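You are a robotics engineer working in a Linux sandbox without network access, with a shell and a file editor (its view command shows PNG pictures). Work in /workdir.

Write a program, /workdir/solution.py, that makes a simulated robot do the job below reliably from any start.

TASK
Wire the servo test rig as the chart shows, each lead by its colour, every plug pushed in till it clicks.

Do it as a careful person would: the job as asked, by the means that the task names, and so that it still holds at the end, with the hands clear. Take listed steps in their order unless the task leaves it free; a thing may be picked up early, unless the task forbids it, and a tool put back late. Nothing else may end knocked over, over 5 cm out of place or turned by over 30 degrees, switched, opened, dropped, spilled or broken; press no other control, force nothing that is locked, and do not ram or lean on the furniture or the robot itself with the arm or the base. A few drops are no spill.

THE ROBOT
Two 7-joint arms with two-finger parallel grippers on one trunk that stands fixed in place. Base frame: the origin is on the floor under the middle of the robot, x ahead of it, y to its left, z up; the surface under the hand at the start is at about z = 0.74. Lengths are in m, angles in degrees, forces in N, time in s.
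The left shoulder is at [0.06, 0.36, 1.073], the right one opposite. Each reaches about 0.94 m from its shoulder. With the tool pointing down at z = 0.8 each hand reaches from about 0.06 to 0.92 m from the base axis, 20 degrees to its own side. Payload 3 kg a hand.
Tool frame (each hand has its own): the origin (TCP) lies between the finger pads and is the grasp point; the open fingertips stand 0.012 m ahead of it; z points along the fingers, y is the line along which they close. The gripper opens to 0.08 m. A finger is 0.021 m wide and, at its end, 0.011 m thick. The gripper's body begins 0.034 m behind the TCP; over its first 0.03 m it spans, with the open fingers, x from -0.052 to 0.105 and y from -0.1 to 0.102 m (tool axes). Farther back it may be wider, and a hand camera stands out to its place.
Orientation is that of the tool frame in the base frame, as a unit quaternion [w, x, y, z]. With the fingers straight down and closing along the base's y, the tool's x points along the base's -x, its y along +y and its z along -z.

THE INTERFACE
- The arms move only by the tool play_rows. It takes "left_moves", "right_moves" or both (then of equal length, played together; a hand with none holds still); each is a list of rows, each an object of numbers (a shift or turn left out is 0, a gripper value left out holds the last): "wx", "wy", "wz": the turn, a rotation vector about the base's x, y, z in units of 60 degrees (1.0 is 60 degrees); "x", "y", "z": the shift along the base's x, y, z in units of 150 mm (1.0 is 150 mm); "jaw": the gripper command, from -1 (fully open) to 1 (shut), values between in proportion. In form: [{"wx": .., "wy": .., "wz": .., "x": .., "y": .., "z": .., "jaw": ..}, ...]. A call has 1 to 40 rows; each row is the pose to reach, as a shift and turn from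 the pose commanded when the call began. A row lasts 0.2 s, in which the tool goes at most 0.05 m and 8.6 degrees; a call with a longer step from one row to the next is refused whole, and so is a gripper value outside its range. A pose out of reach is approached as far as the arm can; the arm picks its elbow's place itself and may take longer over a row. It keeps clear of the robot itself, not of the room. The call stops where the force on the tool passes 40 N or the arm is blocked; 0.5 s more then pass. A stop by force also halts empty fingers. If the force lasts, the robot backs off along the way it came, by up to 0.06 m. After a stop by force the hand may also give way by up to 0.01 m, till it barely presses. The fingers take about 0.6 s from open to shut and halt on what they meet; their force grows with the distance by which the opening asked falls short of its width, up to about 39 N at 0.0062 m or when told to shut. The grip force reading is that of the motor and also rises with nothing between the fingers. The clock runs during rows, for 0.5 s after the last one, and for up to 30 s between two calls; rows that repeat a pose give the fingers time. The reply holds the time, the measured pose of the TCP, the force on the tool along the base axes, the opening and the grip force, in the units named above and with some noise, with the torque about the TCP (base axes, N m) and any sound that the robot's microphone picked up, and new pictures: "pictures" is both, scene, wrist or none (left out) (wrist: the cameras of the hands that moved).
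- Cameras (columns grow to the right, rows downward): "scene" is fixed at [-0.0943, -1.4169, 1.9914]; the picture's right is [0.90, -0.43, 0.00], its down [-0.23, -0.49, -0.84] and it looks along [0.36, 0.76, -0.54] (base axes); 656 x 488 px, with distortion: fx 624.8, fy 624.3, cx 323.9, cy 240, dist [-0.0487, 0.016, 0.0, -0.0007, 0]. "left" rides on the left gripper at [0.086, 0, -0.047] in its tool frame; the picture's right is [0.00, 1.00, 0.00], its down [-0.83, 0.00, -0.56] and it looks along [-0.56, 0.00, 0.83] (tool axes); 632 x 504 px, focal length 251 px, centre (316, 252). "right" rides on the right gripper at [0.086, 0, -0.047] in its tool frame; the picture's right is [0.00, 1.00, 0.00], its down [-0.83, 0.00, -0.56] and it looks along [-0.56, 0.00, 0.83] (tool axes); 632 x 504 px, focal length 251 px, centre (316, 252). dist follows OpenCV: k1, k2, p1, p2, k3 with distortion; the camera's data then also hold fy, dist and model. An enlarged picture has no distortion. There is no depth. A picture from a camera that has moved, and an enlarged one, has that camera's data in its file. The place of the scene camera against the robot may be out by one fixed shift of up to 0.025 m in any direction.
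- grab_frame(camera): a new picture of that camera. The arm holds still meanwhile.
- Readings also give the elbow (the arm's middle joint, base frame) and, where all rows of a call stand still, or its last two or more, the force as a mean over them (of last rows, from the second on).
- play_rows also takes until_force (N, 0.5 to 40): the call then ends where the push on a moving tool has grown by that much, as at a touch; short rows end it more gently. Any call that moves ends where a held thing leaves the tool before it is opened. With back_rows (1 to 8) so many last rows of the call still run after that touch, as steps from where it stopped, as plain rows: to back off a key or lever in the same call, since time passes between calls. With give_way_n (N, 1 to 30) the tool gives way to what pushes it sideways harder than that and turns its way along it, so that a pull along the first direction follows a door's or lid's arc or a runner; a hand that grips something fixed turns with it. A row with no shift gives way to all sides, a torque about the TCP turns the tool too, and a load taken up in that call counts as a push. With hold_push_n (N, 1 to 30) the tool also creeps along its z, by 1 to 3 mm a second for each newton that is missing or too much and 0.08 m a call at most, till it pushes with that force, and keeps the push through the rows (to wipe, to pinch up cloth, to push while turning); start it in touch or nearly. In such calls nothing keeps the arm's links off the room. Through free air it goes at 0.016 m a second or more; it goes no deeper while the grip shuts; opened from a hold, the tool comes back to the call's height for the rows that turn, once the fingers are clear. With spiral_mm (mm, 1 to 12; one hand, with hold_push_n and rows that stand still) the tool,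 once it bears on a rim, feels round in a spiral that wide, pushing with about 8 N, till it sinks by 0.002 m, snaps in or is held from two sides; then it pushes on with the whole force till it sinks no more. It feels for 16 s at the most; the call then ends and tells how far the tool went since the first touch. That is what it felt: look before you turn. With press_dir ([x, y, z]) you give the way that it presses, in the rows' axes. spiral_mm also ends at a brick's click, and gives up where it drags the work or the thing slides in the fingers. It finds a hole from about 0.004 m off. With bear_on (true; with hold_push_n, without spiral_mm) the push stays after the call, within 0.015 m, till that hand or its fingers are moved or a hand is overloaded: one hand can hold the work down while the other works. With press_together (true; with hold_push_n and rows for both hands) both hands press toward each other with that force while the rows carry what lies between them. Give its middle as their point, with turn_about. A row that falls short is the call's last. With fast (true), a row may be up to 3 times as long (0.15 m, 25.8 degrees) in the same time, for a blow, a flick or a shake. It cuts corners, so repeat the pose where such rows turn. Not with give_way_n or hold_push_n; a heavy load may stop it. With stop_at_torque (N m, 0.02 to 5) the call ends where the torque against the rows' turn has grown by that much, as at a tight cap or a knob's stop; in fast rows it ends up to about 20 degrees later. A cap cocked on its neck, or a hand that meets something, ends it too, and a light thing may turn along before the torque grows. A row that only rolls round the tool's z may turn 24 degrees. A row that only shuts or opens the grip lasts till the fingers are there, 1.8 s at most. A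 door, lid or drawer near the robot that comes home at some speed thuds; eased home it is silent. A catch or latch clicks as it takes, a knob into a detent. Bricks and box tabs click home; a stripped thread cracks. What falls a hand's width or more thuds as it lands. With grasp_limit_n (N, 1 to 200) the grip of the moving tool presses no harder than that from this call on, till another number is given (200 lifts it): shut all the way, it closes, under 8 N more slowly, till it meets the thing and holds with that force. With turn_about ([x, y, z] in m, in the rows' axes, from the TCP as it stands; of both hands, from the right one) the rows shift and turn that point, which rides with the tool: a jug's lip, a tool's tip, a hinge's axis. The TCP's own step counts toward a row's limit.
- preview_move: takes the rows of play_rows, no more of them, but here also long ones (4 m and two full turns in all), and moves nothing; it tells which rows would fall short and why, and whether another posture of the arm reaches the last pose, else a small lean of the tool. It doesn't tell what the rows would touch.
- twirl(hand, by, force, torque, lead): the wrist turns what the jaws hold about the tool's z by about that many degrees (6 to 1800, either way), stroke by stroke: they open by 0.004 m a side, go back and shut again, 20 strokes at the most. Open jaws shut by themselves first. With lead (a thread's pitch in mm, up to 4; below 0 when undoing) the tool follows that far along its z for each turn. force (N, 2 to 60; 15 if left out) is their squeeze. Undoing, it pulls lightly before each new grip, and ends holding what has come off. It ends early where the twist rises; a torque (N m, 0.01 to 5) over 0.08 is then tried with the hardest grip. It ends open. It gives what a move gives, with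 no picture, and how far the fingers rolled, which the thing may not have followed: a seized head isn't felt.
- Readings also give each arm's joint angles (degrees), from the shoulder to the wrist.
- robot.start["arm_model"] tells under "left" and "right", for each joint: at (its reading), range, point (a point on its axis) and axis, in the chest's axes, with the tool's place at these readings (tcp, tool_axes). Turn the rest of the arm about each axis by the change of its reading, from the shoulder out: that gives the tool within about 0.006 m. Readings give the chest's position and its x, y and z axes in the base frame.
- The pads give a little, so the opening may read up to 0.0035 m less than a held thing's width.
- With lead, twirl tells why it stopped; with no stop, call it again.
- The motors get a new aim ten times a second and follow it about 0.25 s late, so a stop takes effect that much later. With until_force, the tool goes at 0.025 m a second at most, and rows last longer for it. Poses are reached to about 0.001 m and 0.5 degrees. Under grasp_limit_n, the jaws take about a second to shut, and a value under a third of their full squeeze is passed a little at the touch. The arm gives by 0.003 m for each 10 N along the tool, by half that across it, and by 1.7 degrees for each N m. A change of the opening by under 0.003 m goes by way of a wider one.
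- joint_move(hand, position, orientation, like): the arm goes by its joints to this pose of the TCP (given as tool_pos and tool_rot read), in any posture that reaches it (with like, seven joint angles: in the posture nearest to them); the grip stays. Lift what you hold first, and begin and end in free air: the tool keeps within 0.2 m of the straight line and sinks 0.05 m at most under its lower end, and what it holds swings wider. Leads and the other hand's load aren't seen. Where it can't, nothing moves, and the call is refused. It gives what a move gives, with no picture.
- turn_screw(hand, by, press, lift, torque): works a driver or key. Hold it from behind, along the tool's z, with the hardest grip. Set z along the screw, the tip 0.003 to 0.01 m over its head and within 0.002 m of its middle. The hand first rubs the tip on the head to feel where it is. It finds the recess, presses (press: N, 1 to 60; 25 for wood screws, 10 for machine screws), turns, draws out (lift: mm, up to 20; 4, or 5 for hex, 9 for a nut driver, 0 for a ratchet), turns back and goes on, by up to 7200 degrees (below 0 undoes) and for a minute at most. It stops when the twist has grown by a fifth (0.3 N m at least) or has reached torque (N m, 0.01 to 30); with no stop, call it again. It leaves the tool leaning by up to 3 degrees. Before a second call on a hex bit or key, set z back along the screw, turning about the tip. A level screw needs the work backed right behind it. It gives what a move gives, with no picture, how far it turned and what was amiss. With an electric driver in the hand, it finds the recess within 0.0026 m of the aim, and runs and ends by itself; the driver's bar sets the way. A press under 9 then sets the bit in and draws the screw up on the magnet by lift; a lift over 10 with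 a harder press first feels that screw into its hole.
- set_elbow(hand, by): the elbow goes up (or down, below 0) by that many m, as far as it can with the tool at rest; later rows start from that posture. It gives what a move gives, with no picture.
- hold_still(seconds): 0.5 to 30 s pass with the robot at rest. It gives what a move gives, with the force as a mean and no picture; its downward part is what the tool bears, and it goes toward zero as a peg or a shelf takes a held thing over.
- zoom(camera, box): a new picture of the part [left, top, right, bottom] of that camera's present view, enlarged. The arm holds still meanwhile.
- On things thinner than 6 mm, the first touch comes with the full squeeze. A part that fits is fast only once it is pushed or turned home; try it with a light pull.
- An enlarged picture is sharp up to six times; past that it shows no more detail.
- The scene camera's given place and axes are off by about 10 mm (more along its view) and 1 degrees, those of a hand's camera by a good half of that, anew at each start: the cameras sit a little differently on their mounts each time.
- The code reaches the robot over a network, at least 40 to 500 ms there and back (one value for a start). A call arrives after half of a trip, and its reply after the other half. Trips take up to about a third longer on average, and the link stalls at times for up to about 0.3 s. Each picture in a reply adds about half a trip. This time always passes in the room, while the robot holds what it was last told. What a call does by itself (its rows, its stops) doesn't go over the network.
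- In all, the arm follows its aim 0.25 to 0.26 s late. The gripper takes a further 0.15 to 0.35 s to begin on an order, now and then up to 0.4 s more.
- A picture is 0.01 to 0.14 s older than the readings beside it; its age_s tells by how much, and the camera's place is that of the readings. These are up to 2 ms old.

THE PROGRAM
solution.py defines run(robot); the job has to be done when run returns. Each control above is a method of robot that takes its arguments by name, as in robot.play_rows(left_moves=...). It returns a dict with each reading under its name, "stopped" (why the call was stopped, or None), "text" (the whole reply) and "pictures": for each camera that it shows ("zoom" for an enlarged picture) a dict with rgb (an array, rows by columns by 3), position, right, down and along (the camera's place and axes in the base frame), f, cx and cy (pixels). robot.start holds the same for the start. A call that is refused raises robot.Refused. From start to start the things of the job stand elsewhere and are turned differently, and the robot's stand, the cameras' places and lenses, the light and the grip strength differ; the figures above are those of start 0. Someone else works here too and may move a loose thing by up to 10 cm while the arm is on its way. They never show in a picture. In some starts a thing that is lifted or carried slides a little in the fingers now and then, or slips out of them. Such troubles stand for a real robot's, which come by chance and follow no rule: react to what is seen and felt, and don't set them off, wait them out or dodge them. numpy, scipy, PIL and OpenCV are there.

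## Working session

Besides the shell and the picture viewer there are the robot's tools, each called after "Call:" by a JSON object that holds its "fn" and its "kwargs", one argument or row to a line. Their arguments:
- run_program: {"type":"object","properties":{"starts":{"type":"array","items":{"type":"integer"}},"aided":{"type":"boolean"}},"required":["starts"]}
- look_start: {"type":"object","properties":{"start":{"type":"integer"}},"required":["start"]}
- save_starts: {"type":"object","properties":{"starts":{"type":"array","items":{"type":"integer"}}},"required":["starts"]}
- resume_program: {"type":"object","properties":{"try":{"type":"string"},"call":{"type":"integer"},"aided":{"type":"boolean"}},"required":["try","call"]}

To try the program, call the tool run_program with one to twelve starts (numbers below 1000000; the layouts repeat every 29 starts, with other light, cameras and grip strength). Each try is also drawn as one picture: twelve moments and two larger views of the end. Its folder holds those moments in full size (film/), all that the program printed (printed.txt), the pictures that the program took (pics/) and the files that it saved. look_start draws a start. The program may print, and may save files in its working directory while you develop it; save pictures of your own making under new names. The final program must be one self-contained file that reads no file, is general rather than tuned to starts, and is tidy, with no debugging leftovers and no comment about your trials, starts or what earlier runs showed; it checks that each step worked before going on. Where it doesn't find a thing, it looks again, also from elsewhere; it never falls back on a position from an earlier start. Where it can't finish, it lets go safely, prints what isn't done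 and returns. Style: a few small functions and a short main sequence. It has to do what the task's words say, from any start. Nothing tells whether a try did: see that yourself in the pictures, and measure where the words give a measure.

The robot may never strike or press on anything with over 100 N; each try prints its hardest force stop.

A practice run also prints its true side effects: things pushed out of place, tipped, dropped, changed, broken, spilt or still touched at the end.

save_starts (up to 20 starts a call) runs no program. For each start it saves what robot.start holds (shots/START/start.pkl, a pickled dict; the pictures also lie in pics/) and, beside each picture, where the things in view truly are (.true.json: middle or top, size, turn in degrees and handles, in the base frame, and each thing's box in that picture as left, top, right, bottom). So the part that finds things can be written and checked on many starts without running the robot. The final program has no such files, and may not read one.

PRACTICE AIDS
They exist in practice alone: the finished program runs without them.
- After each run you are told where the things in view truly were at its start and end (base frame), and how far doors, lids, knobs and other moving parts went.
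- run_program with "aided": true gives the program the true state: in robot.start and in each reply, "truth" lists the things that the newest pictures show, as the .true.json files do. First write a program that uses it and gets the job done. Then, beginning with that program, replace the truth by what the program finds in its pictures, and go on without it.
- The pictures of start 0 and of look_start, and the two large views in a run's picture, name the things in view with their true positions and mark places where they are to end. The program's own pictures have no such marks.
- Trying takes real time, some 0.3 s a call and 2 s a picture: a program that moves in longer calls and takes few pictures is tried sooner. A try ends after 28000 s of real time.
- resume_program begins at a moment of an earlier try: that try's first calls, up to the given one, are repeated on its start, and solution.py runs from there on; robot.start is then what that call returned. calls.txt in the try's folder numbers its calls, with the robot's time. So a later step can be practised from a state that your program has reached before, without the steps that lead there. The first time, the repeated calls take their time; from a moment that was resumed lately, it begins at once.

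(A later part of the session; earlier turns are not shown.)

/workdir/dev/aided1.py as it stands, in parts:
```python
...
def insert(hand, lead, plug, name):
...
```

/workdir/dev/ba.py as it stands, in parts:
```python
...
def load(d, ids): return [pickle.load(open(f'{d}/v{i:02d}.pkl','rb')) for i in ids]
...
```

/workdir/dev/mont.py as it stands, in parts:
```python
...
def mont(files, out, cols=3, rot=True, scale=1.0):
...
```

```bash
cd /workdir && cat src/c_hand.py dev/aided1.py dev/proxy.py dev/mont.py dev/lib0.py
```

```text
class Hand:
    """One arm with its camera. It tracks the commanded pose, from which all rows count."""

    def __init__(self, robot, side):
        self.robot, self.side, self.sign = robot, side, 1 if side == "left" else -1
        self.shoulder = np.array([0.06, 0.36 * self.sign, 1.073])
        self.mount, self.rig, self.angles = np.zeros(6), None, np.zeros(3)
        self.read(robot.start)
        self.aim, self.aim_axes = self.tcp, self.axes

    def read(self, reply):
        w, x, y, z = reply[self.side + "_tool_rot"]
        self.tcp, self.axes = np.array(reply[self.side + "_tool_pos"]), Rotation.from_quat([x, y, z, w]).as_matrix()
        self.force, self.width = np.array(reply[self.side + "_force"]), reply[self.side + "_grip_width"]
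        self.clicked = any(line.startswith("heard") and ("snap" in line or "click" in line)
                           for line in reply["text"].splitlines())

    def move(self, to=None, yaw=None, tilt=None, roll=None, opening=None, step=0.04, rest=0, **options):
        """Go straight to a pose (what is left out stays); False if the move was cut short."""
        to = self.aim if to is None else np.array(to)
        angles = np.array([old if new is None else new for old, new in zip(self.angles, (yaw, tilt, roll))])
        count = np.ceil(max(np.linalg.norm(to - self.aim) / step, np.linalg.norm(angles - self.angles) / 7, 1))
        poses, rows = [], []
        for part in np.r_[np.linspace(0, 1, int(min(count, 40 - rest)) + 1)[1:], np.ones(rest)]:
            poses.append((self.aim + part * (to - self.aim), self.angles + part * (angles - self.angles)))
            spin = Rotation.from_matrix(tool_axes(*poses[-1][1]) @ self.aim_axes.T).as_rotvec(degrees=True)
            values = np.r_[(poses[-1][0] - self.aim) / 0.15, spin / 60].tolist()
            rows.append(dict(zip(("x", "y", "z", "wx", "wy", "wz"), values)))
            if opening is not None:
                rows[-1]["jaw"] = float(1 - opening / 0.04)
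        reply = self.robot.play_rows(**{self.side + "_moves": rows}, **options)
        self.read(reply)
        if not reply["stopped"]:
            self.aim, self.angles, self.aim_axes = to, angles, tool_axes(*angles)
            return True
        if "on the row's line" in reply["stopped"]:
            part = np.clip((self.tcp - self.aim) @ (to - self.aim) / max(np.sum((to - self.aim) ** 2), 1e-12), 0, 1)
            self.aim, self.angles = self.aim + part * (to - self.aim), self.angles + part * (angles - self.angles)
            self.aim_axes = tool_axes(*self.angles)
        else:
            yaw, pitch, roll = Rotation.from_matrix(self.axes @ np.diag([-1, 1, -1])).as_euler("ZXY", degrees=True)[[0, 2, 1]]
            self.aim, self.aim_axes, self.angles = self.tcp, self.axes, np.array([yaw, -pitch, roll])
        return False

    def settle(self, to, within=0.0005, **pose):
        """Move, then work off what the arm falls short by."""
        if not self.move(to, **pose):
            return False
        for _ in range(3):
            if np.linalg.norm(to - self.tcp) < within or np.linalg.norm(to - self.tcp) > 0.01:
                break
            self.move(self.aim + 0.8 * (to - self.tcp))
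        return np.linalg.norm(to - self.tcp) < 0.003

    def look(self, at=None, radius=None):
        """A picture; with `at`, an enlarged one of what lies within radius of that point."""
        if at is None:
            return View(self.robot.grab_frame(camera=self.side)["pictures"][self.side], self.tcp, self.mount)
        lens = self.robot.start["pictures"][self.side]
        local = (self.axes.T @ (at - self.tcp) - CAMERA_AT - self.mount[:3]) @ CAMERA_AXES
        size = np.array(lens["rgb"].shape[1::-1])
        half = size / 2 * np.clip(lens["f"] * radius / local[2] / (size[1] / 2), 1 / 6, 0.95)
        middle = np.clip(lens["f"] * local[:2] / local[2] + [lens["cx"], lens["cy"]], half, size - half)
        box = np.r_[middle - half, middle + half].round().astype(int).tolist()
        return View(self.robot.zoom(camera=self.side, box=box)["pictures"]["zoom"], self.tcp, self.mount)

    def face(self, point, distance, yaw, tilt, roll=0.0, **options):
        """Put the camera at this distance from a point, looking at it."""
        axes = tool_axes(yaw, tilt, roll)
        return self.move(point - axes @ (distance * CAMERA_AXES[:, 2] + CAMERA_AT), yaw, tilt, roll, **options)

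    def rise(self, height):
        if self.aim[2] < height:
            self.move([*self.aim[:2], height])

    def go_home(self):
        self.rise(0.9)
        self.move([0.45, 0.42 * self.sign, 1.05], 0.0, 0.0, 0.0)


def calibrate(hand):
    """Find the rig and the camera's mount error from several views of the sockets."""
    for across in (0.1, 0.0, 0.2):
        hand.face(np.array([0.74, across * hand.sign, 0.76]), 0.32, 0.0, 0.0, opening=0.08)
        rig = spot_rig(hand.look())
        if rig is None:
            continue
        middle, views = rig.point(0.0, 0.08 if hand.sign > 0 else -0.14), []
        for pose in ((0.22, 0, 0, 0), (0.19, -30, 15, 0), (0.17, -10, 22, 20), (0.15, 0, 32, 0),
                     (0.17, 10, 22, -20), (0.19, 30, 15, 0)):
            hand.face(middle, *pose, rest=1)
            views.append(hand.look(middle, 0.5 * pose[0]))
        fit = fit_rig(views, rig)
        if fit is not None:
            hand.rig, hand.mount = fit
            return True
    return False


Lead = namedtuple("Lead", "colour first second tip side")
LEADS = {
    "white": Lead("white", "wrist servo IN", "base servo OUT", 0.014, -1),
    "yellow": Lead("yellow", "controller STOP", "emergency stop OUT", 0.015, 1),
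    "green": Lead("green", "controller BUS", "base servo IN", 0.014, -1),
    "red": Lead("red", "controller POWER", "power unit OUT", 0.011, 1),
}
Plug = namedtuple("Plug", "middle yaw pitch")
def wrap(a): return (a + 180) % 360 - 180
def true_plugs(lead):
    out = []
    for t in ROBOT.truth:
        if t['name'].startswith(lead.colour) and t['name'].endswith('plug'):
            yaw, pitch = wrap(t['yaw'] + 90), t['tilt'] - 90
            out.append(Plug(np.array(t['centre']) + turn(yaw, pitch)[:, 0] * (0.005 - lead.tip / 2), yaw, pitch))
    return out
def summary():
    return ' '.join(f"{c[0]}{p.middle[0]*1e3:.0f},{HANDS['left'].rig.local(p.middle)[1]*1e3:.0f},{p.yaw:.0f}" + ('' if abs(p.middle[2]-.7472)<.0008 else f"(z{p.middle[2]*1e3:.0f},p{p.pitch})") for c, l in LEADS.items() for p in true_plugs(l))

def survey(hand, lead):
    hand.rise(0.86)
    hand.face(hand.rig.point(-0.14, 0.16 if lead.side > 0 else -0.2, -0.04), 0.33, 0.0, -25.0, opening=0.08)
    hand.look()
    return [p for p in true_plugs(lead) if p.middle[2] < 0.77]

def clearance(rig, tcp, yaw):
    hull = np.array([[0.039, 0.045, 0], [0.039, -0.045, 0], [0.02, 0.102, 0], [0.02, -0.102, 0], [-0.11, 0, 0]])
    return -rig.local(tcp + hull @ turn(yaw).T)[:, 0].max()

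def plan_grip(rig, plug):
    for back, skew in ((0.0045, 0), (0.0045, 7), (0.008, 7), (0.008, 14), (0.04, 0), (0.04, 20), (0.06, 20), (0.08, 30)):
        tcp = plug.middle - back * turn(plug.yaw)[:, 0]
        tcp[2] = plug.middle[2] + 0.008 if back < 0.02 else rig.bench + 0.0145
        yaw = plug.yaw - np.clip(plug.yaw, -skew, skew)
        if clearance(rig, tcp, yaw) > 0.003:
            return tcp, yaw, back

def pick(hand, lead, plug):
    grip = plan_grip(hand.rig, plug)
    tcp, yaw, back = grip
    hand.move(tcp + 0.07 * UP - 0.02 * turn(yaw)[:, 0], yaw, TILT, 0.0, opening=0.034)
    hand.look(plug.middle, 0.05)
    new = min(true_plugs(lead), key=lambda p: np.linalg.norm(p.middle - plug.middle))
    if np.linalg.norm(new.middle - plug.middle) > .005: log('   MOVED', plug.middle, new.middle); return pick(hand, lead, new)
    hand.move(tcp + 0.03 * UP)
    ok = hand.move(tcp, until_force=6)
    hand.move(opening=0.0)
    log('   pick', ROBOT.n, lead.colour, plug.middle, plug.yaw, 'yaw', yaw, 'back', back, 'ok', ok, 'width', hand.width)
    hand.move(hand.aim + 0.025 * UP, step=0.01)
    return back

def park(hand, lead, plug, spot, yaw):
    pick(hand, lead, plug)
    z = hand.aim[2]
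    hand.move([min(spot[0], hand.aim[0]), hand.aim[1] + .25 * (spot[1] - hand.aim[1]), z], hand.angles[0] + .3 * (yaw - hand.angles[0]), step=0.02)
    hand.move([*spot[:2], z], yaw, step=0.02)
    hand.move([*spot[:2], hand.rig.bench + 0.016], until_force=4)
    hand.move(opening=0.034)
    hand.move(hand.aim + 0.05 * UP)
    log('park', ROBOT.n, summary())

def insert(hand, lead, plug, name):
    rig = hand.rig
    pick(hand, lead, plug)
    hand.move(hand.aim + 0.03 * UP)
    hand.move(rig.socket(name) + rig.axes @ [-0.06, 0, 0.03], rig.yaw, step=0.025)
    hand.move(rig.socket(name) + rig.axes @ [-0.047, 0, 0.008], step=0.01)
    hand.look(hand.tcp + rig.axes @ [0, 0, -0.008], 0.02)
    held = min(true_plugs(lead), key=lambda p: np.linalg.norm(p.middle - hand.tcp))
    off = held.middle - hand.tcp
    log('   held', ROBOT.n, off, held.yaw, held.pitch, hand.width)
    off = np.array([off[0], 0, off[2]]) if abs(off[2] + .008) > .001 else np.array([off[0], 0, -.0078])
    seat = rig.socket(name) - 0.0135 * rig.axes[:, 0] - off
    hand.settle(seat - (lead.tip + 0.003) * rig.axes[:, 0])
    start = hand.tcp
    ok = hand.move(hand.aim + 0.009 * rig.axes[:, 0], step=0.002, until_force=7)
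    log('   enter', ok, hand.tcp - start, hand.force)
    if ok:
        hand.move(hand.aim + (lead.tip - 0.006 + 0.003) * rig.axes[:, 0], step=0.002, until_force=25, rest=1)
        log('   push', hand.tcp - seat, hand.force, hand.clicked)
        if not hand.clicked:
            hand.move(hand.aim + 0.003 * rig.axes[:, 0], step=0.001, until_force=15, rest=1)
            log('   push2', hand.tcp - seat, hand.force, hand.clicked)
    hand.move(hand.tcp)
    hand.move(opening=0.028)
    hand.move(hand.aim + [-0.008, 0, 0.045], step=0.01)
    hand.look(rig.socket(name), 0.04)
    log('insert', ROBOT.n, name, summary())

def run(robot):
    hands = {1: Hand(robot, "left"), -1: Hand(robot, "right")}
    hands[-1].go_home()
    def use(s):
        if use.s != s: hands[use.s].go_home()
        use.s = s
        return hands[s]
    use.s = 1
    for s in (1, -1):
        ok = calibrate(use(s)); log('calib', ok, hands[s].rig.pose, hands[s].mount, len(fit_rig.found), np.median(abs(fit_rig.res), 0))
    log('start', summary())
    def get(lead, outer):
        hand = use(lead.side)
        plugs = sorted(survey(hand, lead), key=lambda p: p.middle[1] * lead.side)
        return hand, plugs[-1 if outer else 0]
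    for outer, inner in (("green", "white"), ("red", "yellow")):
        for colour, which, ahead, left, yaw in ((outer, 0, -0.29, 0.10, -60), (outer, 1, -0.27, 0.36, 75), (inner, 1, -0.18, 0.22, 75)):
            lead = LEADS[colour]
            hand, plug = get(lead, which)
            park(hand, lead, plug, hand.rig.point(ahead, SOCKETS[lead.first].left + lead.side * left), yaw * lead.side)
    for colour in ("yellow", "white", "green", "red"):
        lead = LEADS[colour]
        for which, name in enumerate((lead.first, lead.second)):
            hand, plug = get(lead, which)
            insert(hand, lead, plug, name)
    survey(hand, lead); hand.go_home()
import pickle as _pickle, time as _time
_logf = open('log.txt', 'w')
def log(*a):
    print(*[np.round(x, 4).tolist() if isinstance(x, np.ndarray) else round(float(x), 4) if isinstance(x, float) else x for x in a], file=_logf, flush=True)
class Proxy:
    def __init__(s, robot):
        s.r, s.start, s.Refused, s.last, s.shots, s.n, s.tag = robot, robot.start, robot.Refused, robot.start, [], 0, ''
        s.truth = robot.start.get('truth'); s.calls = open('moves.txt', 'w')
    def __getattr__(s, name):
        def call(**kw):
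            r = getattr(s.r, name)(**kw)
            if name != 'preview_move': s.n += 1
            if 'truth' in r: s.truth = r['truth']
            if 'clock' in r:
                s.last = r
                h = 'left' if 'left_moves' in kw or kw.get('hand') == 'left' else 'right'
                extra = [l for l in r['text'].split('\n') if not l.startswith(('left_', 'right_', 'chest', 'clock', 'truth', 'left joints', 'right joints', 'stop'))]
                print(s.n, r['clock'], h[0], r[h + '_tool_pos'], 'F', r[h + '_force'], 'w', r[h + '_grip_width'], 'j', [round(a) for a in r[h + '_joint angles']], (r['stopped'] or '')[:110], *extra, file=s.calls, flush=True)
                if r['stopped'] and 'as much as was asked' not in r['stopped']: log('   !!', s.n, r['stopped'][:150])
            for k, p in (r.get('pictures') or {}).items():
                h = kw.get('camera', k)
                meta = {a: b for a, b in p.items() if a != 'rgb'}
                import inspect
                who = [f.function for f in inspect.stack()[1:5]]
                s.shots.append(dict(meta, n=s.n, kind=k, side=h, who=who, tag=s.tag, pos=s.last.get(h + '_tool_pos'), rot=s.last.get(h + '_tool_rot'), width=s.last.get(h + '_grip_width'), truth=s.truth,
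                                    mount=HANDS[h].mount.copy() if h in HANDS else None, rig=HANDS[h].rig.pose if h in HANDS and HANDS[h].rig else None))
                _pickle.dump(s.shots, open('shots.pkl', 'wb'))
            return r
        return call
HANDS = {}
_init = Hand.__init__
def _hook(self, robot, side):
    _init(self, robot, side); HANDS[side] = self
Hand.__init__ = _hook
_run = run
def run(robot):
    global ROBOT
    ROBOT = Proxy(robot); t = _time.time()
    try: _run(ROBOT)
    finally: log('real time', round(_time.time() - t), 'calls', ROBOT.n, 'pictures', len(ROBOT.shots))
import sys, cv2, numpy as np
def mont(files, out, cols=3, rot=True, scale=1.0):
    ims=[]
    for f in files:
        im=cv2.imread(f) if isinstance(f,str) else f
        if rot and im.shape[1]==632: im=cv2.rotate(im,cv2.ROTATE_180)
        c=np.zeros((504,656,3),np.uint8); h,w=im.shape[:2]
        if h>504 or w>656:
            k=min(504/h,656/w); im=cv2.resize(im,None,fx=k,fy=k,interpolation=cv2.INTER_AREA); h,w=im.shape[:2]
        c[:h,:w]=im[:504,:656]
        if isinstance(f,str): cv2.putText(c,f.split('/')[-1],(5,20),0,.6,(0,255,255),2)
        ims.append(c)
    while len(ims)%cols: ims.append(np.zeros_like(ims[0]))
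    o=np.vstack([np.hstack(ims[i:i+cols]) for i in range(0,len(ims),cols)])
    if scale!=1: o=cv2.resize(o,None,fx=scale,fy=scale,interpolation=cv2.INTER_AREA)
    cv2.imwrite(out,o)
if __name__=='__main__':
    mont(sys.argv[3:], '/workdir/pics/m.png', int(sys.argv[1]), True, float(sys.argv[2]))
import numpy as np, cv2, pickle
from scipy.spatial.transform import Rotation as Rot

DOWN = Rot.from_quat([0, 1, 0, 0])
def rot_of(q): return Rot.from_quat([q[1], q[2], q[3], q[0]])
def grip_rot(yaw=0., tilt=0., roll=0.):
    # tilt>0: fingers lean forward
    return Rot.from_euler('z', yaw, degrees=True) * Rot.from_euler('x', roll, degrees=True) * Rot.from_euler('y', -tilt, degrees=True) * DOWN

class Arm:
    def __init__(s, robot, side):
        s.robot, s.side = robot, side
        s.last = robot.start
        s.p = np.array(robot.start[side + '_tool_pos']); s.R = rot_of(robot.start[side + '_tool_rot'])
    def rows(s, p, R, step, jaw=None):
        d = np.asarray(p) - s.p; w = (R * s.R.inv()).as_rotvec(degrees=True)
        n = int(max(1, np.ceil(np.linalg.norm(d) / step), np.ceil(np.linalg.norm(w) / 7)))
        out = []
        for k in range(1, n + 1):
            r = dict(zip(('x', 'y', 'z', 'wx', 'wy', 'wz'), map(float, np.r_[d / .15, w / 60] * k / n)))
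            if jaw is not None: r['jaw'] = jaw
            out.append(r)
        return out
    def go(s, p, R=None, step=.04, jaw=None, hold=0, **kw):
        R = s.R if R is None else R
        rows = s.rows(p, R, step, jaw)
        rows += rows[-1:] * hold
        r = s.robot.play_rows(**{s.side + '_moves': rows}, **kw)
        s.last = r
        if r['stopped']:
            print('STOP', r['stopped'])
            s.p = np.array(r[s.side + '_tool_pos']); s.R = rot_of(r[s.side + '_tool_rot'])
        else:
            s.p, s.R = np.array(p, float), R
        return r
LOG = []
def keep(name, pic, **kw):
    cv2.imwrite(name + '.png', pic['rgb'][..., ::-1])
    pickle.dump(dict(pic, **kw), open(name + '.pkl', 'wb'))
_log = open('log.txt', 'w')
def log(*a): print(*a, file=_log, flush=True)
def jaw(w): return float(1 - 2 * w / .08)
def state(A, tag):
    r = A.last; s = A.side
    extra = [l for l in r['text'].split('\n') if not l.startswith(('left', 'right', 'chest', 'clock', 'truth'))]
    log(tag, r['clock'], r[s + '_tool_pos'], np.round((rot_of(r[s + '_tool_rot']) * A.R.inv()).as_rotvec(degrees=True), 1), 'F', r[s + '_force'], 'T', r[s + '_torque'], r[s + '_grip_width'], r[s + '_finger_force'], r['stopped'], [e[:200] for e in extra])
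def settle(A, p, R=None, **kw):
    A.go(p, R, hold=1, **kw)
    for k in range(2):
        e = p - np.array(A.last[A.side + '_tool_pos'])
        if np.linalg.norm(e) < .0003: break
        A.go(A.p + e, hold=1); state(A, ' settle')
def plugs(r, c): return [t for t in r['truth'] if t['name'].startswith(c) and t['name'].endswith('plug')]
def tell(r, c, tag):
    log(tag, r['clock'], [(t['centre'], t['yaw'] + 90, t['tilt']) for t in plugs(r, c)], [t['centre'] for t in r['truth'] if t['name'].startswith(c) and t['name'].endswith('lead')])
def pick(A, c, yaw, back=.007, z=.7555, w=.032, tilt=15):
    d = np.array([np.cos(np.radians(yaw)), np.sin(np.radians(yaw)), 0])
    g = np.r_[c[:2], z] - d * back
    A.go(g + [0, 0, .06], grip_rot(yaw, tilt), jaw=jaw(w))
    A.go(g, until_force=6); state(A, 'down')
    A.go(A.p, jaw=1.); state(A, 'shut')
```

```bash
cd /workdir && cat runs/008_start3/log.txt | cut -c1-260; echo; sed -n '1,400p' runs/008_start3/moves.txt | awk '$1>=192 && $1<=228' | cut -c1-300
```

```text
calib True [0.7651, 0.0652, 0.782, 0.1227] [0.002, -0.0012, -0.0067, 0.0039, -0.0023, -0.0064] 20 [0.0298, 0.0665]
calib True [0.7654, 0.0651, 0.7818, -0.4359] [-0.0022, -0.0015, 0.01, 0.0026, -0.0099, 0.0055] 20 [0.0587, 0.063]
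start w658,-79,2 w660,-131,2 y675,43,20 y693,-6,20 g670,-209,28 g694,-255,28 r655,207,-26 r632,161,-26
   pick 66 green [0.6702, -0.1439, 0.747] 28.0 yaw 28.0 back 0.0045 ok True width 0.0154
park 72 w658,-79,2 w660,-131,2 y675,43,20 y693,-6,20 g477,-141,74 g636,-261,12 r655,207,-26 r632,161,-26
   pick 80 green [0.636, -0.1964, 0.747] 12.0 yaw 12.0 back 0.0045 ok True width 0.0154
park 86 w658,-79,2 w660,-131,2 y675,43,20 y693,-6,20 g478,-144,48 g494,-407,-54 r655,207,-26 r632,161,-26
   pick 94 white [0.66, -0.0661, 0.747] 2.0 yaw 2.0 back 0.0045 ok True width 0.0151
park 100 w660,-85,33 w584,-340,-73 y675,43,20 y693,-6,20 g478,-144,48 g494,-407,-54 r655,207,-26 r632,161,-26
   pick 109 red [0.6316, 0.2262, 0.747] -26.0 yaw -26.0 back 0.0045 ok True width 0.0151
park 115 w660,-85,33 w584,-340,-73 y675,43,20 y693,-6,20 g478,-144,48 g494,-407,-54 r651,207,-15 r480,95,-84
   pick 123 red [0.6505, 0.2721, 0.747] -15.0 yaw -15.0 back 0.0045 ok True width 0.0149
park 129 w660,-85,33 w584,-340,-73 y675,43,20 y693,-6,20 g478,-144,48 g494,-407,-54 r496,363,55 r484,101,-49
   pick 137 yellow [0.6747, 0.1081, 0.747] 20.0 yaw 20.0 back 0.0045 ok True width 0.0148
park 143 w660,-85,33 w584,-340,-73 y587,272,77 y686,10,-39 g478,-144,48 g494,-407,-54 r496,363,55 r484,101,-49
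   pick 151 yellow [0.6861, 0.0746, 0.747] -39.0 yaw -32.0 back 0.0045 ok True width 0.0151
   held 156 [0.0024, 0.0005, -0.0081] 0.0 0 0.0151
   enter True [0.0085, -0.0003, 0.0011] [-3.6, -0.8, 0.6]
   push [-0.0002, -0.0001, -0.0001] [-10.8, 0.6, 2.2] True
insert 166 controller STOP w660,-85,33 w584,-340,-73 y594,251,91 y750,48,0(z782,p0) g478,-144,48 g494,-407,-54 r496,363,55 r484,101,-49
   pick 174 yellow [0.594, 0.3155, 0.747] 91.0 yaw 91.0 back 0.0045 ok True width 0.0148
   held 179 [0.004, 0.0005, -0.0083] 1.0 0 0.0148
   enter True [0.0079, -0.0007, 0.0007] [-4.9, 0.3, 4.2]
   push [-0.0004, -0.0003, 0.0009] [-9.7, -0.4, 3.4] True
insert 189 emergency stop OUT w660,-85,33 w584,-340,-73 y751,220,1(z782,p0) y750,48,0(z782,p0) g478,-144,48 g494,-407,-54 r496,363,55 r484,101,-49
   pick 198 white [0.6603, -0.0201, 0.747] 33.0 yaw 33.0 back 0.0045 ok True width 0.0148
   held 203 [0.0042, -0.0005, -0.01] 0.0 1 0.0147
   enter False [0.0063, 0.0005, 0.0008] [-1.0, -2.0, -0.8]
insert 212 wrist servo IN w737,-129,14 w591,-325,-87 y751,220,1(z782,p0) y750,48,0(z782,p0) g478,-144,48 g494,-407,-54 r496,363,55 r484,101,-49
   pick 220 white [0.5909, -0.26, 0.747] -87.0 yaw -87.0 back 0.0045 ok True width 0.0002
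   held 225 [0.0149, 0.1267, -0.0985] 14.0 0 0.0002
   enter True [0.0089, -0.0007, -0.0015] [0.1, 0.5, -0.2]
   push [0.0089, 0.0165, 0.0556] [0.3, 0.2, -0.3] False
   push2 [0.0115, 0.0166, 0.0563] [0.2, -0.1, -0.2] False
insert 233 base servo OUT w737,-129,14 w591,-325,-87 y751,220,1(z782,p0) y750,48,0(z782,p0) g478,-144,48 g494,-407,-54 r496,363,55 r484,101,-49
   pick 240 green [0.4777, -0.0795, 0.747] 48.0 yaw 48.0 back 0.0045 ok True width 0.0
   held 245 [-0.2186, -0.1043, -0.1207] 48.0 0 0.0
   enter True [0.003, -0.0024, -0.0004] [0.6, 0.4, 0.3]
   push [-0.2675, 0.0028, -0.0352] [0.2, 0.1, 0.6] False
   push2 [-0.2653, 0.001, -0.0344] [-0.3, -1.0, -0.2] False
insert 253 controller BUS w737,-129,14 w591,-325,-87 y751,220,1(z782,p0) y750,48,0(z782,p0) g478,-144,48 g494,-407,-54 r496,363,55 r484,101,-49
   pick 260 green [0.4938, -0.3424, 0.747] -54.0 yaw -54.0 back 0.0045 ok True width 0.0003
   held 265 [-0.0324, -0.0329, -0.162] 48.0 0 0.0003
   enter True [0.0091, -0.0005, 0.0] [0.2, -0.5, -0.4]
   push [-0.2046, 0.1161, 0.1192] [0.3, 0.3, -0.5] False
   push2 [-0.2009, 0.1155, 0.1184] [0.5, 0.2, -0.1] False
insert 273 base servo IN w737,-129,14 w591,-325,-87 y751,220,1(z782,p0) y750,48,0(z782,p0) g478,-144,48 g494,-407,-54 r496,363,55 r484,101,-49
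   pick 281 red [0.4837, 0.1654, 0.747] -49.0 yaw -49.0 back 0.0045 ok True width 0.015
   held 286 [0.0053, -0.0004, -0.0065] -1.0 0 0.015
   enter False [0.007, -0.0001, 0.0] [0.8, 0.0, -0.6]
insert 292 controller POWER w737,-129,14 w591,-325,-87 y751,220,1(z782,p0) y750,48,0(z782,p0) g478,-144,48 g494,-407,-54 r547,188,101 r744,-0,0(z782,p0)
   pick 300 red [0.5471, 0.2525, 0.747] 101.0 yaw 101.0 back 0.0045 ok True width 0.015
   held 305 [0.005, -0.0003, -0.0075] 1.0 0 0.015
   enter True [0.0077, -0.0001, 0.0003] [-6.0, -1.3, -0.5]
   push [-0.0008, -0.0003, -0.0003] [-12.6, -0.2, 4.2] True
insert 315 power unit OUT w737,-129,14 w591,-325,-87 y751,220,1(z782,p0) y750,48,0(z782,p0) g478,-144,48 g494,-407,-54 r750,130,0(z782,p0) r744,-0,0(z782,p0)
real time 516 calls 319 pictures 73

192 237.2 r [0.6287, -0.1351, 0.9903] F [-0.2, 0.4, -0.1] w 0.0797 j [157, -46, -121, 84, -24, 92, 38] 
194 240.2 r [0.6392, -0.0324, 0.8255] F [-0.9, 0.0, -0.1] w 0.0338 j [157, -58, -123, 106, -73, 41, 38] 
196 241.3 r [0.6556, -0.021, 0.7867] F [-0.4, 0.1, 0.3] w 0.0338 j [159, -67, -123, 99, -79, 44, 39] 
197 243.1 r [0.6568, -0.0207, 0.7577] F [-0.5, -0.1, 0.9] w 0.0338 j [159, -72, -122, 97, -84, 45, 40] 
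198 244.3 r [0.6568, -0.0207, 0.7576] F [-0.3, -0.7, 0.6] w 0.0148 j [159, -72, -122, 97, -84, 45, 40] 
199 245.5 r [0.6559, -0.023, 0.7809] F [-0.7, -0.5, -0.4] w 0.0147 j [158, -70, -120, 99, -83, 46, 39] 
200 246.2 r [0.6544, -0.0225, 0.8116] F [-0.2, 0.3, -0.4] w 0.0147 j [156, -67, -118, 101, -81, 48, 39] 
201 247.8 r [0.7043, -0.052, 0.8131] F [-0.1, 0.6, 1.4] w 0.0147 j [161, -66, -122, 92, -80, 54, 68] 
202 249.0 r [0.7168, -0.0525, 0.791] F [0.1, -0.8, -0.4] w 0.0147 j [162, -69, -123, 88, -81, 53, 67] 
204 249.9 r [0.7301, -0.0534, 0.7942] F [-0.3, 0.1, -0.5] w 0.0147 j [163, -70, -123, 85, -80, 54, 65] 
205 250.7 r [0.7291, -0.052, 0.7921] F [-0.3, 0.2, -0.2] w 0.0147 j [164, -70, -123, 85, -80, 54, 65] 
206 251.4 r [0.7297, -0.053, 0.7909] F [0.7, -0.1, -0.3] w 0.0147 j [164, -70, -123, 85, -80, 54, 65] 
207 252.2 r [0.7297, -0.0529, 0.791] F [-0.5, 0.0, -1.4] w 0.0147 j [164, -70, -123, 85, -80, 54, 65] 
208 253.8 r [0.736, -0.0524, 0.7918] F [-1.0, -2.0, -0.8] w 0.0147 j [164, -71, -123, 83, -80, 54, 64] stopped in row 5 (right hand): the force on the tool changed by as much as was asked; the commanded pose now l
209 254.6 r [0.7357, -0.0524, 0.7919] F [-1.2, -0.8, -1.6] w 0.0147 j [164, -72, -123, 83, -80, 54, 64] 
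210 255.8 r [0.7358, -0.0519, 0.7925] F [0.3, -0.4, -0.2] w 0.0275 j [164, -71, -122, 83, -80, 54, 64] 
211 257.3 r [0.7268, -0.0526, 0.8382] F [0.3, -0.2, -0.3] w 0.0275 j [161, -67, -119, 88, -78, 57, 64] 
213 258.2 r [0.7269, -0.0526, 0.8609] F [-0.4, 0.3, -1.0] w 0.0275 j [160, -65, -118, 88, -76, 58, 64] 
214 260.8 r [0.628, -0.1332, 0.989] F [0.1, -0.4, -0.5] w 0.0801 j [150, -60, -103, 83, -40, 99, 48] 
216 264.8 r [0.5955, -0.222, 0.8479] F [-0.1, 0.0, -0.7] w 0.0344 j [163, -26, -148, 124, -37, 40, 118]  right hand out of reach, approached as far as the arm can: row 13 (row 13: joint 1, 7 at its end (1 is at the shoulder); short by 0.014 m and 7.0 degrees)
218 265.9 r [0.5961, -0.2376, 0.8206] F [0.3, 0.7, 0.0] w 0.0344 j [163, -29, -150, 124, -41, 37, 119]  right hand out of reach, approached as far as the arm can: row 2 (row 2: joint 1, 7 at its end (1 is at the shoulder); short by 0.011 m and 1.0 degrees)
219 266.9 r [0.5967, -0.2384, 0.8114] F [0.4, 0.3, 0.5] w 0.0344 j [163, -31, -150, 124, -42, 36, 119]  right hand out of reach, approached as far as the arm can: row 1 (row 1: joint 1, 7 at its end (1 is at the shoulder); short by 0.022 m and 1.0 degrees)
220 268.2 r [0.596, -0.2389, 0.8116] F [0.4, 0.7, 0.7] w 0.0002 j [163, -30, -150, 124, -42, 36, 119] 
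221 269.4 r [0.5961, -0.2391, 0.836] F [-0.1, 0.1, -0.3] w 0.0002 j [158, -28, -144, 124, -41, 39, 118] 
222 270.9 r [0.5959, -0.2385, 0.8656] F [0.0, 0.3, 1.1] w 0.0002 j [150, -27, -136, 125, -41, 43, 118] 
223 274.8 r [0.7092, -0.1898, 0.8677] F [-0.4, -1.6, 0.2] w 0.0002 j [147, -51, -124, 102, -57, 49, 36] 
224 276.0 r [0.7222, -0.1902, 0.8455] F [0.4, -0.7, -0.7] w 0.0002 j [149, -54, -126, 99, -59, 49, 35] 
226 277.5 r [0.7239, -0.1895, 0.9387] F [0.8, -0.9, -0.3] w 0.0002 j [145, -47, -119, 99, -52, 56, 32] 
227 279.0 r [0.7328, -0.1902, 0.9372] F [0.1, 0.5, -0.2] w 0.0002 j [146, -48, -120, 96, -52, 56, 31] 
228 281.0 r [0.7439, -0.1903, 0.9359] F [0.3, 0.2, -0.3] w 0.0002 j [148, -50, -121, 94, -52, 57, 30] 
```

View /workdir/start0/pics/000_scene.png

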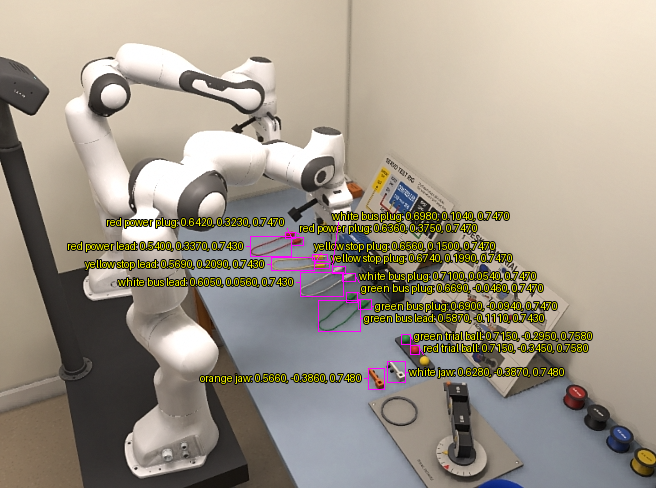

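```bash
cd /workdir && awk '$3=="r"' runs/008_start3/moves.txt | sed -e 's/ F \[[^]]*\]//' | cut -c1-130 | awk 'NR<=62'; echo; grep -c "out of reach" runs/008_start*/moves.txt; grep "out of reach" runs/008_start3/moves.txt | head -1; python3 -c "
import pickle;d=pickle.load(open('shots/0/start.pkl','rb'));import json
for s in ('left','right'):
  m=d['arm_model'][s]; print(s, m if not isinstance(m,dict) else {k:v for k,v in m.items()})"
```

```text
1 2.0 r [0.4494, -0.4193, 1.0495] w 0.0801 j [2, -26, -10, 148, -5, 58, -4] 
18 22.0 r [0.6464, -0.1009, 0.9784] w 0.0801 j [18, 21, 6, 104, -3, 55, 26] 
20 24.3 r [0.7395, -0.0569, 0.9185] w 0.0801 j [20, 45, 5, 75, -4, 61, 26] 
22 26.2 r [0.7344, -0.0316, 0.8828] w 0.0801 j [34, 44, -8, 83, -11, 45, 66] 
24 28.3 r [0.7284, -0.0755, 0.8597] w 0.0801 j [13, 40, 10, 106, -7, 6, 40] 
26 30.0 r [0.7371, -0.0556, 0.8492] w 0.0801 j [39, 44, -17, 101, -21, 9, 49] 
28 31.7 r [0.7283, -0.0361, 0.8612] w 0.0801 j [43, 45, -17, 91, -26, 34, 38] 
30 33.6 r [0.7347, -0.0803, 0.8836] w 0.0801 j [14, 39, 10, 96, -7, 31, -4] 
32 35.6 r [0.6481, 0.0003, 0.9788] w 0.0801 j [28, 30, 5, 90, -3, 60, 33] 
34 37.5 r [0.7415, -0.0647, 0.9181] w 0.0801 j [21, 44, 3, 75, -2, 61, 25] 
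36 39.4 r [0.7363, -0.0403, 0.8834] w 0.0801 j [35, 44, -10, 84, -9, 44, 64] 
38 41.4 r [0.7303, -0.0856, 0.8601] w 0.0801 j [12, 39, 10, 107, -4, 6, 36] 
40 43.1 r [0.7385, -0.0639, 0.8493] w 0.0801 j [40, 44, -18, 102, -17, 8, 46] 
42 45.0 r [0.7295, -0.0447, 0.861] w 0.0801 j [44, 45, -19, 92, -23, 33, 36] 
44 47.0 r [0.736, -0.0881, 0.8833] w 0.0801 j [15, 38, 8, 97, -4, 30, -6] 
46 49.0 r [0.6452, -0.2011, 0.9782] w 0.0801 j [14, 15, 1, 112, 0, 52, 15] 
48 51.0 r [0.7353, -0.051, 0.9171] w 0.0801 j [22, 44, 3, 75, -2, 60, 26] 
50 52.9 r [0.7322, -0.0276, 0.8834] w 0.0801 j [36, 45, -10, 83, -8, 45, 65] 
52 54.8 r [0.7265, -0.0723, 0.8597] w 0.0801 j [15, 39, 9, 106, -4, 6, 38] 
54 56.5 r [0.7349, -0.0523, 0.848] w 0.0801 j [41, 44, -19, 101, -18, 8, 47] 
56 58.2 r [0.7263, -0.0309, 0.862] w 0.0801 j [45, 45, -19, 91, -23, 34, 37] 
58 60.3 r [0.7326, -0.0757, 0.8834] w 0.0801 j [16, 38, 8, 96, -5, 31, -5] 
60 63.0 r [0.6291, -0.1338, 0.989] w 0.0801 j [16, 31, 4, 85, 6, 88, 18] 
62 65.1 r [0.6481, -0.1553, 0.826] w 0.034 j [11, 31, 7, 121, -4, 14, -8] 
64 66.2 r [0.6666, -0.1462, 0.7848] w 0.034 j [13, 39, 6, 115, -4, 12, -7] 
65 68.0 r [0.6664, -0.1473, 0.7542] w 0.034 j [13, 43, 5, 114, -5, 9, -7] 
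66 69.2 r [0.6663, -0.1473, 0.7542] w 0.0154 j [13, 43, 5, 114, -5, 9, -7] 
67 70.4 r [0.6661, -0.1474, 0.779] w 0.0154 j [13, 39, 6, 115, -4, 11, -7] 
68 72.9 r [0.4742, -0.1288, 0.7799] w 0.0154 j [22, 24, 5, 148, -6, -7, -5] 
69 74.3 r [0.4739, -0.0799, 0.7803] w 0.0154 j [10, 28, 18, 142, -17, -1, -18] 
70 75.9 r [0.4729, -0.0805, 0.7553] w 0.0154 j [14, 32, 14, 141, -17, -5, -18] 
71 77.0 r [0.4729, -0.0805, 0.7554] w 0.0342 j [14, 32, 14, 141, -17, -5, -18] 
72 78.3 r [0.4756, -0.0811, 0.8059] w 0.0342 j [5, 24, 23, 144, -16, 2, -19] 
73 79.2 r [0.4745, -0.0815, 0.8602] w 0.0342 j [-8, 15, 38, 146, -9, 9, -23] 
74 82.0 r [0.6293, -0.1348, 0.9874] w 0.0799 j [2, 32, 21, 85, -2, 88, 23] 
76 84.1 r [0.6134, -0.2026, 0.8262] w 0.034 j [3, 26, 10, 130, -24, 10, 22] 
78 85.2 r [0.6331, -0.1991, 0.7853] w 0.034 j [6, 34, 7, 124, -25, 8, 23] 
79 86.9 r [0.6345, -0.1993, 0.7554] w 0.034 j [8, 38, 4, 122, -26, 5, 25] 
80 88.1 r [0.6345, -0.1993, 0.7554] w 0.0154 j [8, 38, 4, 122, -26, 5, 25] 
81 89.3 r [0.6323, -0.1981, 0.7795] w 0.0154 j [7, 35, 6, 124, -25, 7, 24] 
82 91.5 r [0.4924, -0.2322, 0.7792] w 0.0153 j [42, 24, -25, 151, -19, -6, 53] 
83 93.8 r [0.493, -0.3407, 0.7799] w 0.0153 j [48, 25, -37, 150, 1, 9, 87] 
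84 95.4 r [0.4931, -0.3412, 0.7556] w 0.0153 j [43, 30, -32, 148, 3, 6, 86] 
85 96.5 r [0.4931, -0.3412, 0.7556] w 0.0339 j [43, 30, -32, 148, 3, 6, 86] 
86 97.5 r [0.4925, -0.3417, 0.8048] w 0.0339 j [54, 21, -44, 151, -1, 13, 87] 
87 98.5 r [0.4919, -0.3406, 0.86] w 0.0339 j [70, 11, -63, 152, -14, 22, 95] 
88 101.8 r [0.6301, -0.1329, 0.9874] w 0.08 j [41, 34, -28, 84, 21, 91, 9] 
90 103.9 r [0.6353, -0.0672, 0.8245] w 0.0343 j [56, 38, -27, 115, 24, 20, 12] 
92 105.0 r [0.6556, -0.067, 0.7844] w 0.0343 j [51, 44, -23, 109, 26, 18, 10] 
93 106.8 r [0.6554, -0.0655, 0.7544] w 0.0343 j [49, 48, -21, 107, 26, 16, 10] 
94 108.0 r [0.6554, -0.0655, 0.7543] w 0.0151 j [49, 48, -21, 107, 26, 16, 10] 
95 109.1 r [0.6549, -0.0658, 0.7791] w 0.0151 j [51, 45, -22, 108, 25, 18, 11] 
96 110.9 r [0.5833, -0.1172, 0.7792] w 0.0151 j [65, 40, -34, 125, 32, 15, 30] 
97 113.0 r [0.5836, -0.2702, 0.7796] w 0.0152 j [67, 46, -49, 127, 41, 29, 64] 
98 114.6 r [0.5831, -0.2714, 0.7554] w 0.0152 j [64, 48, -45, 126, 43, 27, 64] 
99 115.8 r [0.5831, -0.2714, 0.7553] w 0.0341 j [64, 48, -45, 126, 43, 27, 64] 
100 116.7 r [0.5833, -0.2715, 0.8053] w 0.0341 j [70, 43, -53, 129, 38, 31, 66] 
101 117.9 r [0.5829, -0.2721, 0.8987] w 0.0341 j [83, 36, -69, 130, 29, 40, 69] 
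102 120.7 r [0.4496, -0.4202, 1.0506] w 0.0341 j [130, 33, -141, 147, 23, 62, -28] 
192 237.2 r [0.6287, -0.1351, 0.9903] w 0.0797 j [157, -46, -121, 84, -24, 92, 38] 
194 240.2 r [0.6392, -0.0324, 0.8255] w 0.0338 j [157, -58, -123, 106, -73, 41, 38] 
196 241.3 r [0.6556, -0.021, 0.7867] w 0.0338 j [159, -67, -123, 99, -79, 44, 39] 

runs/008_start0/moves.txt:0
runs/008_start1/moves.txt:0
runs/008_start3/moves.txt:11
216 264.8 r [0.5955, -0.222, 0.8479] F [-0.1, 0.0, -0.7] w 0.0344 j [163, -26, -148, 124, -37, 40, 118]  right hand out of reach, approached as far as the arm can: row 13 (row 13: joint 1, 7 at its end (1 is at the shoulder); short by 0.014 m and 7.0 degrees)
left {'at': [-6.51, -8.64, 2.53, 121.91, 0.41, 66.73, -4.18], 'range': [[-164.0, 164.0], [-99.0, 99.0], [-164.0, 164.0], [6.0, 174.0], [-164.0, 164.0], [-33.0, 179.0], [-209.0, 119.0]], 'point': [[0.06, 0.36, 0.0], [0.06, 0.36, 0.0], [0.0128, 0.3546, 0.3124], [0.0942, 0.3602, 0.3248], [0.4786, 0.3877, 0.2489], [0.4786, 0.3877, 0.2489], [0.5663, 0.3941, 0.1419]], 'axis': [[0.0, 0.0, -1.0], [-0.1134, 0.9936, 0.0], [0.1493, 0.017, -0.9886], [-0.0699, 0.9975, 0.0066], [-0.9162, -0.0669, 0.3951], [-0.0728, 0.9974, 0.0], [0.0001, 0.0, 1.0]], 'slides': [False, False, False, False, False, False, False], 'tcp': [0.5663, 0.3941, 0.0419], 'tool_axes': [[-1.0, 0.0001, 0.0001], [0.0001, 1.0, 0.0], [-0.0001, 0.0, -1.0]]}
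right {'at': [18.88, -2.37, 6.79, 119.23, 0.31, 63.13, 25.52], 'range': [[-164.0, 164.0], [-99.0, 99.0], [-164.0, 164.0], [6.0, 174.0], [-164.0, 164.0], [-33.0, 179.0], [-209.0, 119.0]], 'point': [[0.06, -0.36, 0.0], [0.06, -0.36, 0.0], [0.0476, -0.3642, 0.3157], [0.1219, -0.3285, 0.3191], [0.4645, -0.1645, 0.2191], [0.4645, -0.1645, 0.2191], [0.5439, -0.1266, 0.1121]], 'axis': [[0.0, 0.0, 1.0], [-0.3236, 0.9462, 0.0], [-0.0391, -0.0134, 0.9991], [-0.433, 0.9014, -0.0049], [0.805, 0.3843, -0.452], [-0.4308, 0.9025, 0.0], [0.0, 0.0, -1.0]], 'slides': [False, False, False, False, False, False, False], 'tcp': [0.5439, -0.1266, 0.0121], 'tool_axes': [[-1.0, 0.0, 0.0], [0.0, 1.0, 0.0], [0.0, 0.0, -1.0]]}
```

```bash
cd /workdir && cat > dev/data.py <<'E'
import pickle, glob, cv2, numpy as np
def shots(run):
    S = pickle.load(open(f'/workdir/runs/{run}/shots.pkl', 'rb'))
    F = sorted(f for f in glob.glob(f'/workdir/runs/{run}/pics/*.png') + glob.glob(f'/workdir/runs/{run}/pics/*.jpg') if '/000_' not in f)
    assert len(F) == len(S), (len(F), len(S))
    for s, f in zip(S, F): s['file'] = f
    return S
def rgb(s): return cv2.imread(s['file'])[..., ::-1].copy()
E
python3 - <<'E'
import sys; sys.path.insert(0,'/workdir/dev')
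from data import *; from mont import mont
S=shots('008_start0')
for i,s in enumerate(S): print(i, s['n'], s['side'][0], s['kind'][0], s['who'][1:3], round(s['f']), end=' | ')
ins=[s['file'] for s in S if s['who'][1]=='insert' and s['width']<0.02]
mont(ins[:8],'/workdir/pics/m.png',4,True,0.75)
E
```

```text
0 3 l l ['calibrate', 'run'] 251 | 1 5 l z ['calibrate', 'run'] 505 | 2 7 l z ['calibrate', 'run'] 503 | 3 9 l z ['calibrate', 'run'] 504 | 4 11 l z ['calibrate', 'run'] 506 | 5 13 l z ['calibrate', 'run'] 504 | 6 15 l z ['calibrate', 'run'] 504 | 7 19 r r ['calibrate', 'run'] 251 | 8 21 r z ['calibrate', 'run'] 503 | 9 23 r z ['calibrate', 'run'] 503 | 10 25 r z ['calibrate', 'run'] 504 | 11 27 r z ['calibrate', 'run'] 506 | 12 29 r z ['calibrate', 'run'] 503 | 13 31 r z ['calibrate', 'run'] 504 | 14 33 r r ['survey', 'get'] 251 | 15 35 r z ['pick', 'park'] 768 | 16 47 r r ['survey', 'get'] 251 | 17 49 r z ['pick', 'park'] 768 | 18 61 r r ['survey', 'get'] 251 | 19 63 r z ['pick', 'park'] 768 | 20 76 l l ['survey', 'get'] 251 | 21 78 l z ['pick', 'park'] 802 | 22 90 l l ['survey', 'get'] 251 | 23 92 l z ['pick', 'park'] 802 | 24 104 l l ['survey', 'get'] 251 | 25 106 l z ['pick', 'park'] 797 | 26 118 l l ['survey', 'get'] 251 | 27 120 l z ['pick', 'insert'] 797 | 28 128 l z ['insert', 'run'] 1177 | 29 137 l z ['insert', 'run'] 903 | 30 140 l l ['survey', 'get'] 251 | 31 142 l z ['pick', 'insert'] 797 | 32 150 l z ['insert', 'run'] 1177 | 33 160 l z ['insert', 'run'] 908 | 34 164 r r ['survey', 'get'] 251 | 35 166 r z ['pick', 'insert'] 756 | 36 174 r z ['insert', 'run'] 1102 | 37 183 r z ['insert', 'run'] 911 | 38 186 r r ['survey', 'get'] 251 | 39 188 r z ['pick', 'insert'] 768 | 40 196 r z ['insert', 'run'] 1102 | 41 206 r z ['insert', 'run'] 862 | 42 209 r r ['survey',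 'get'] 251 | 43 211 r z ['pick', 'insert'] 760 | 44 219 r z ['insert', 'run'] 1102 | 45 228 r z ['insert', 'run'] 868 | 46 231 r r ['survey', 'get'] 251 | 47 233 r z ['pick', 'insert'] 759 | 48 241 r z ['insert', 'run'] 1102 | 49 251 r z ['insert', 'run'] 862 | 50 255 l l ['survey', 'get'] 251 | 51 257 l z ['pick', 'insert'] 792 | 52 265 l z ['insert', 'run'] 1177 | 53 275 l z ['insert', 'run'] 886 | 54 278 l l ['survey', 'get'] 251 | 55 280 l z ['pick', 'insert'] 798 | 56 288 l z ['insert', 'run'] 1177 | 57 296 l z ['insert', 'run'] 946 | 58 299 l l ['survey', 'run'] 251 | 
```

View /workdir/pics/m.png

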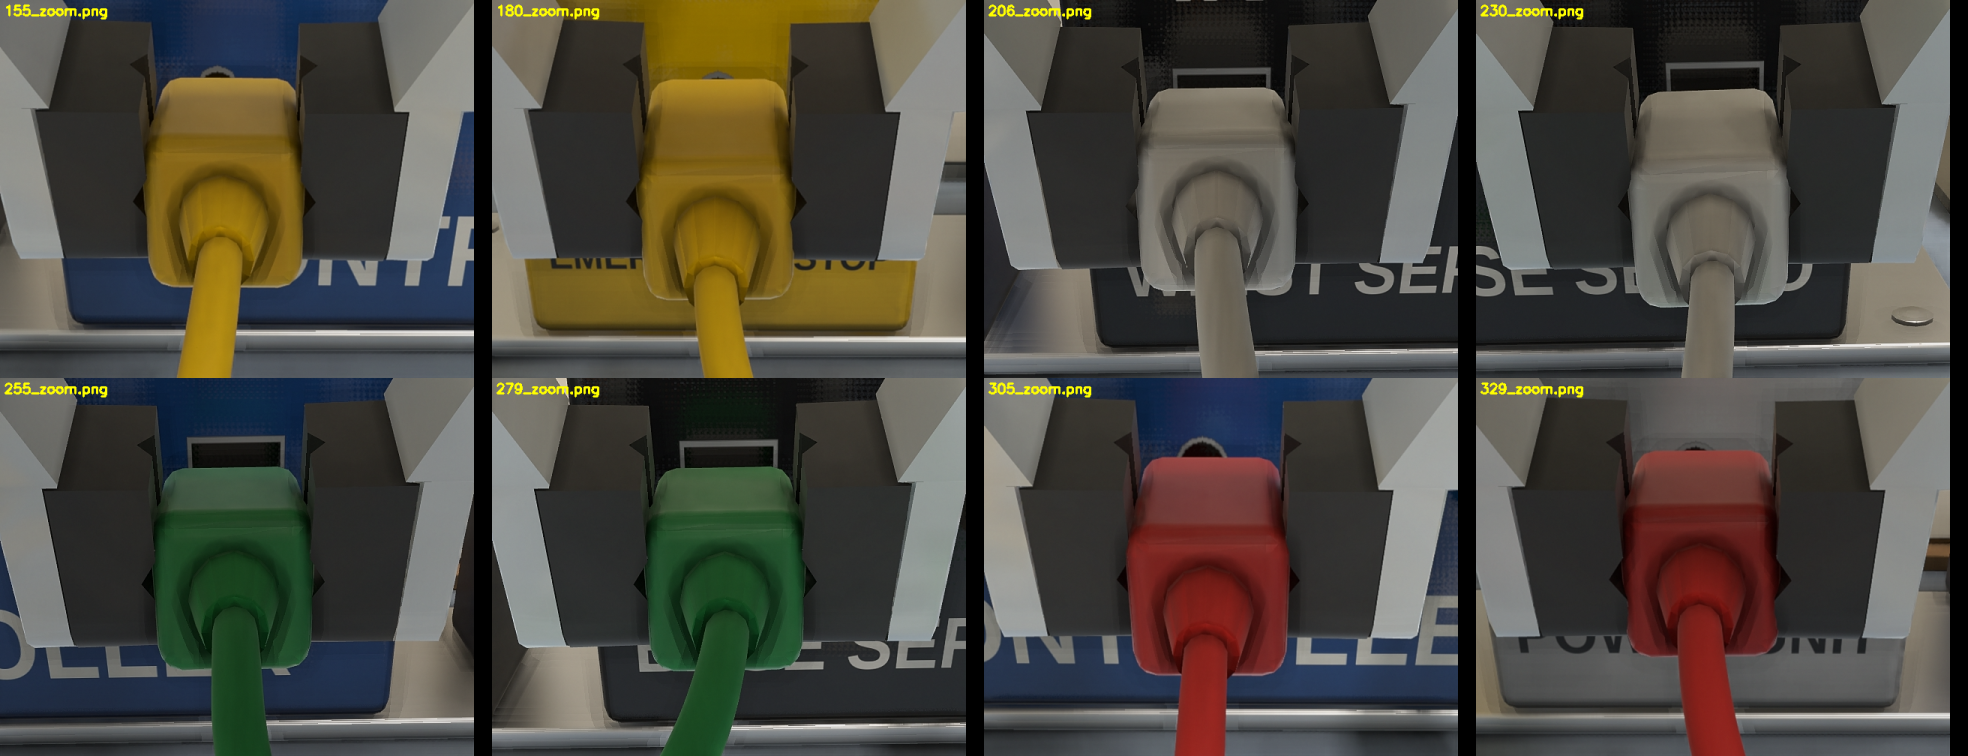

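```bash
cd /workdir && python3 - <<'E'
import sys; sys.path.insert(0,'/workdir/dev')
from data import *; from mont import mont
S=shots('008_start0'); T=shots('008_start3')
mont([S[i]['file'] for i in (14,19,38,35,24,27)],'/workdir/pics/m.png',3,True,0.9)
E
```

```text
(no output)
```

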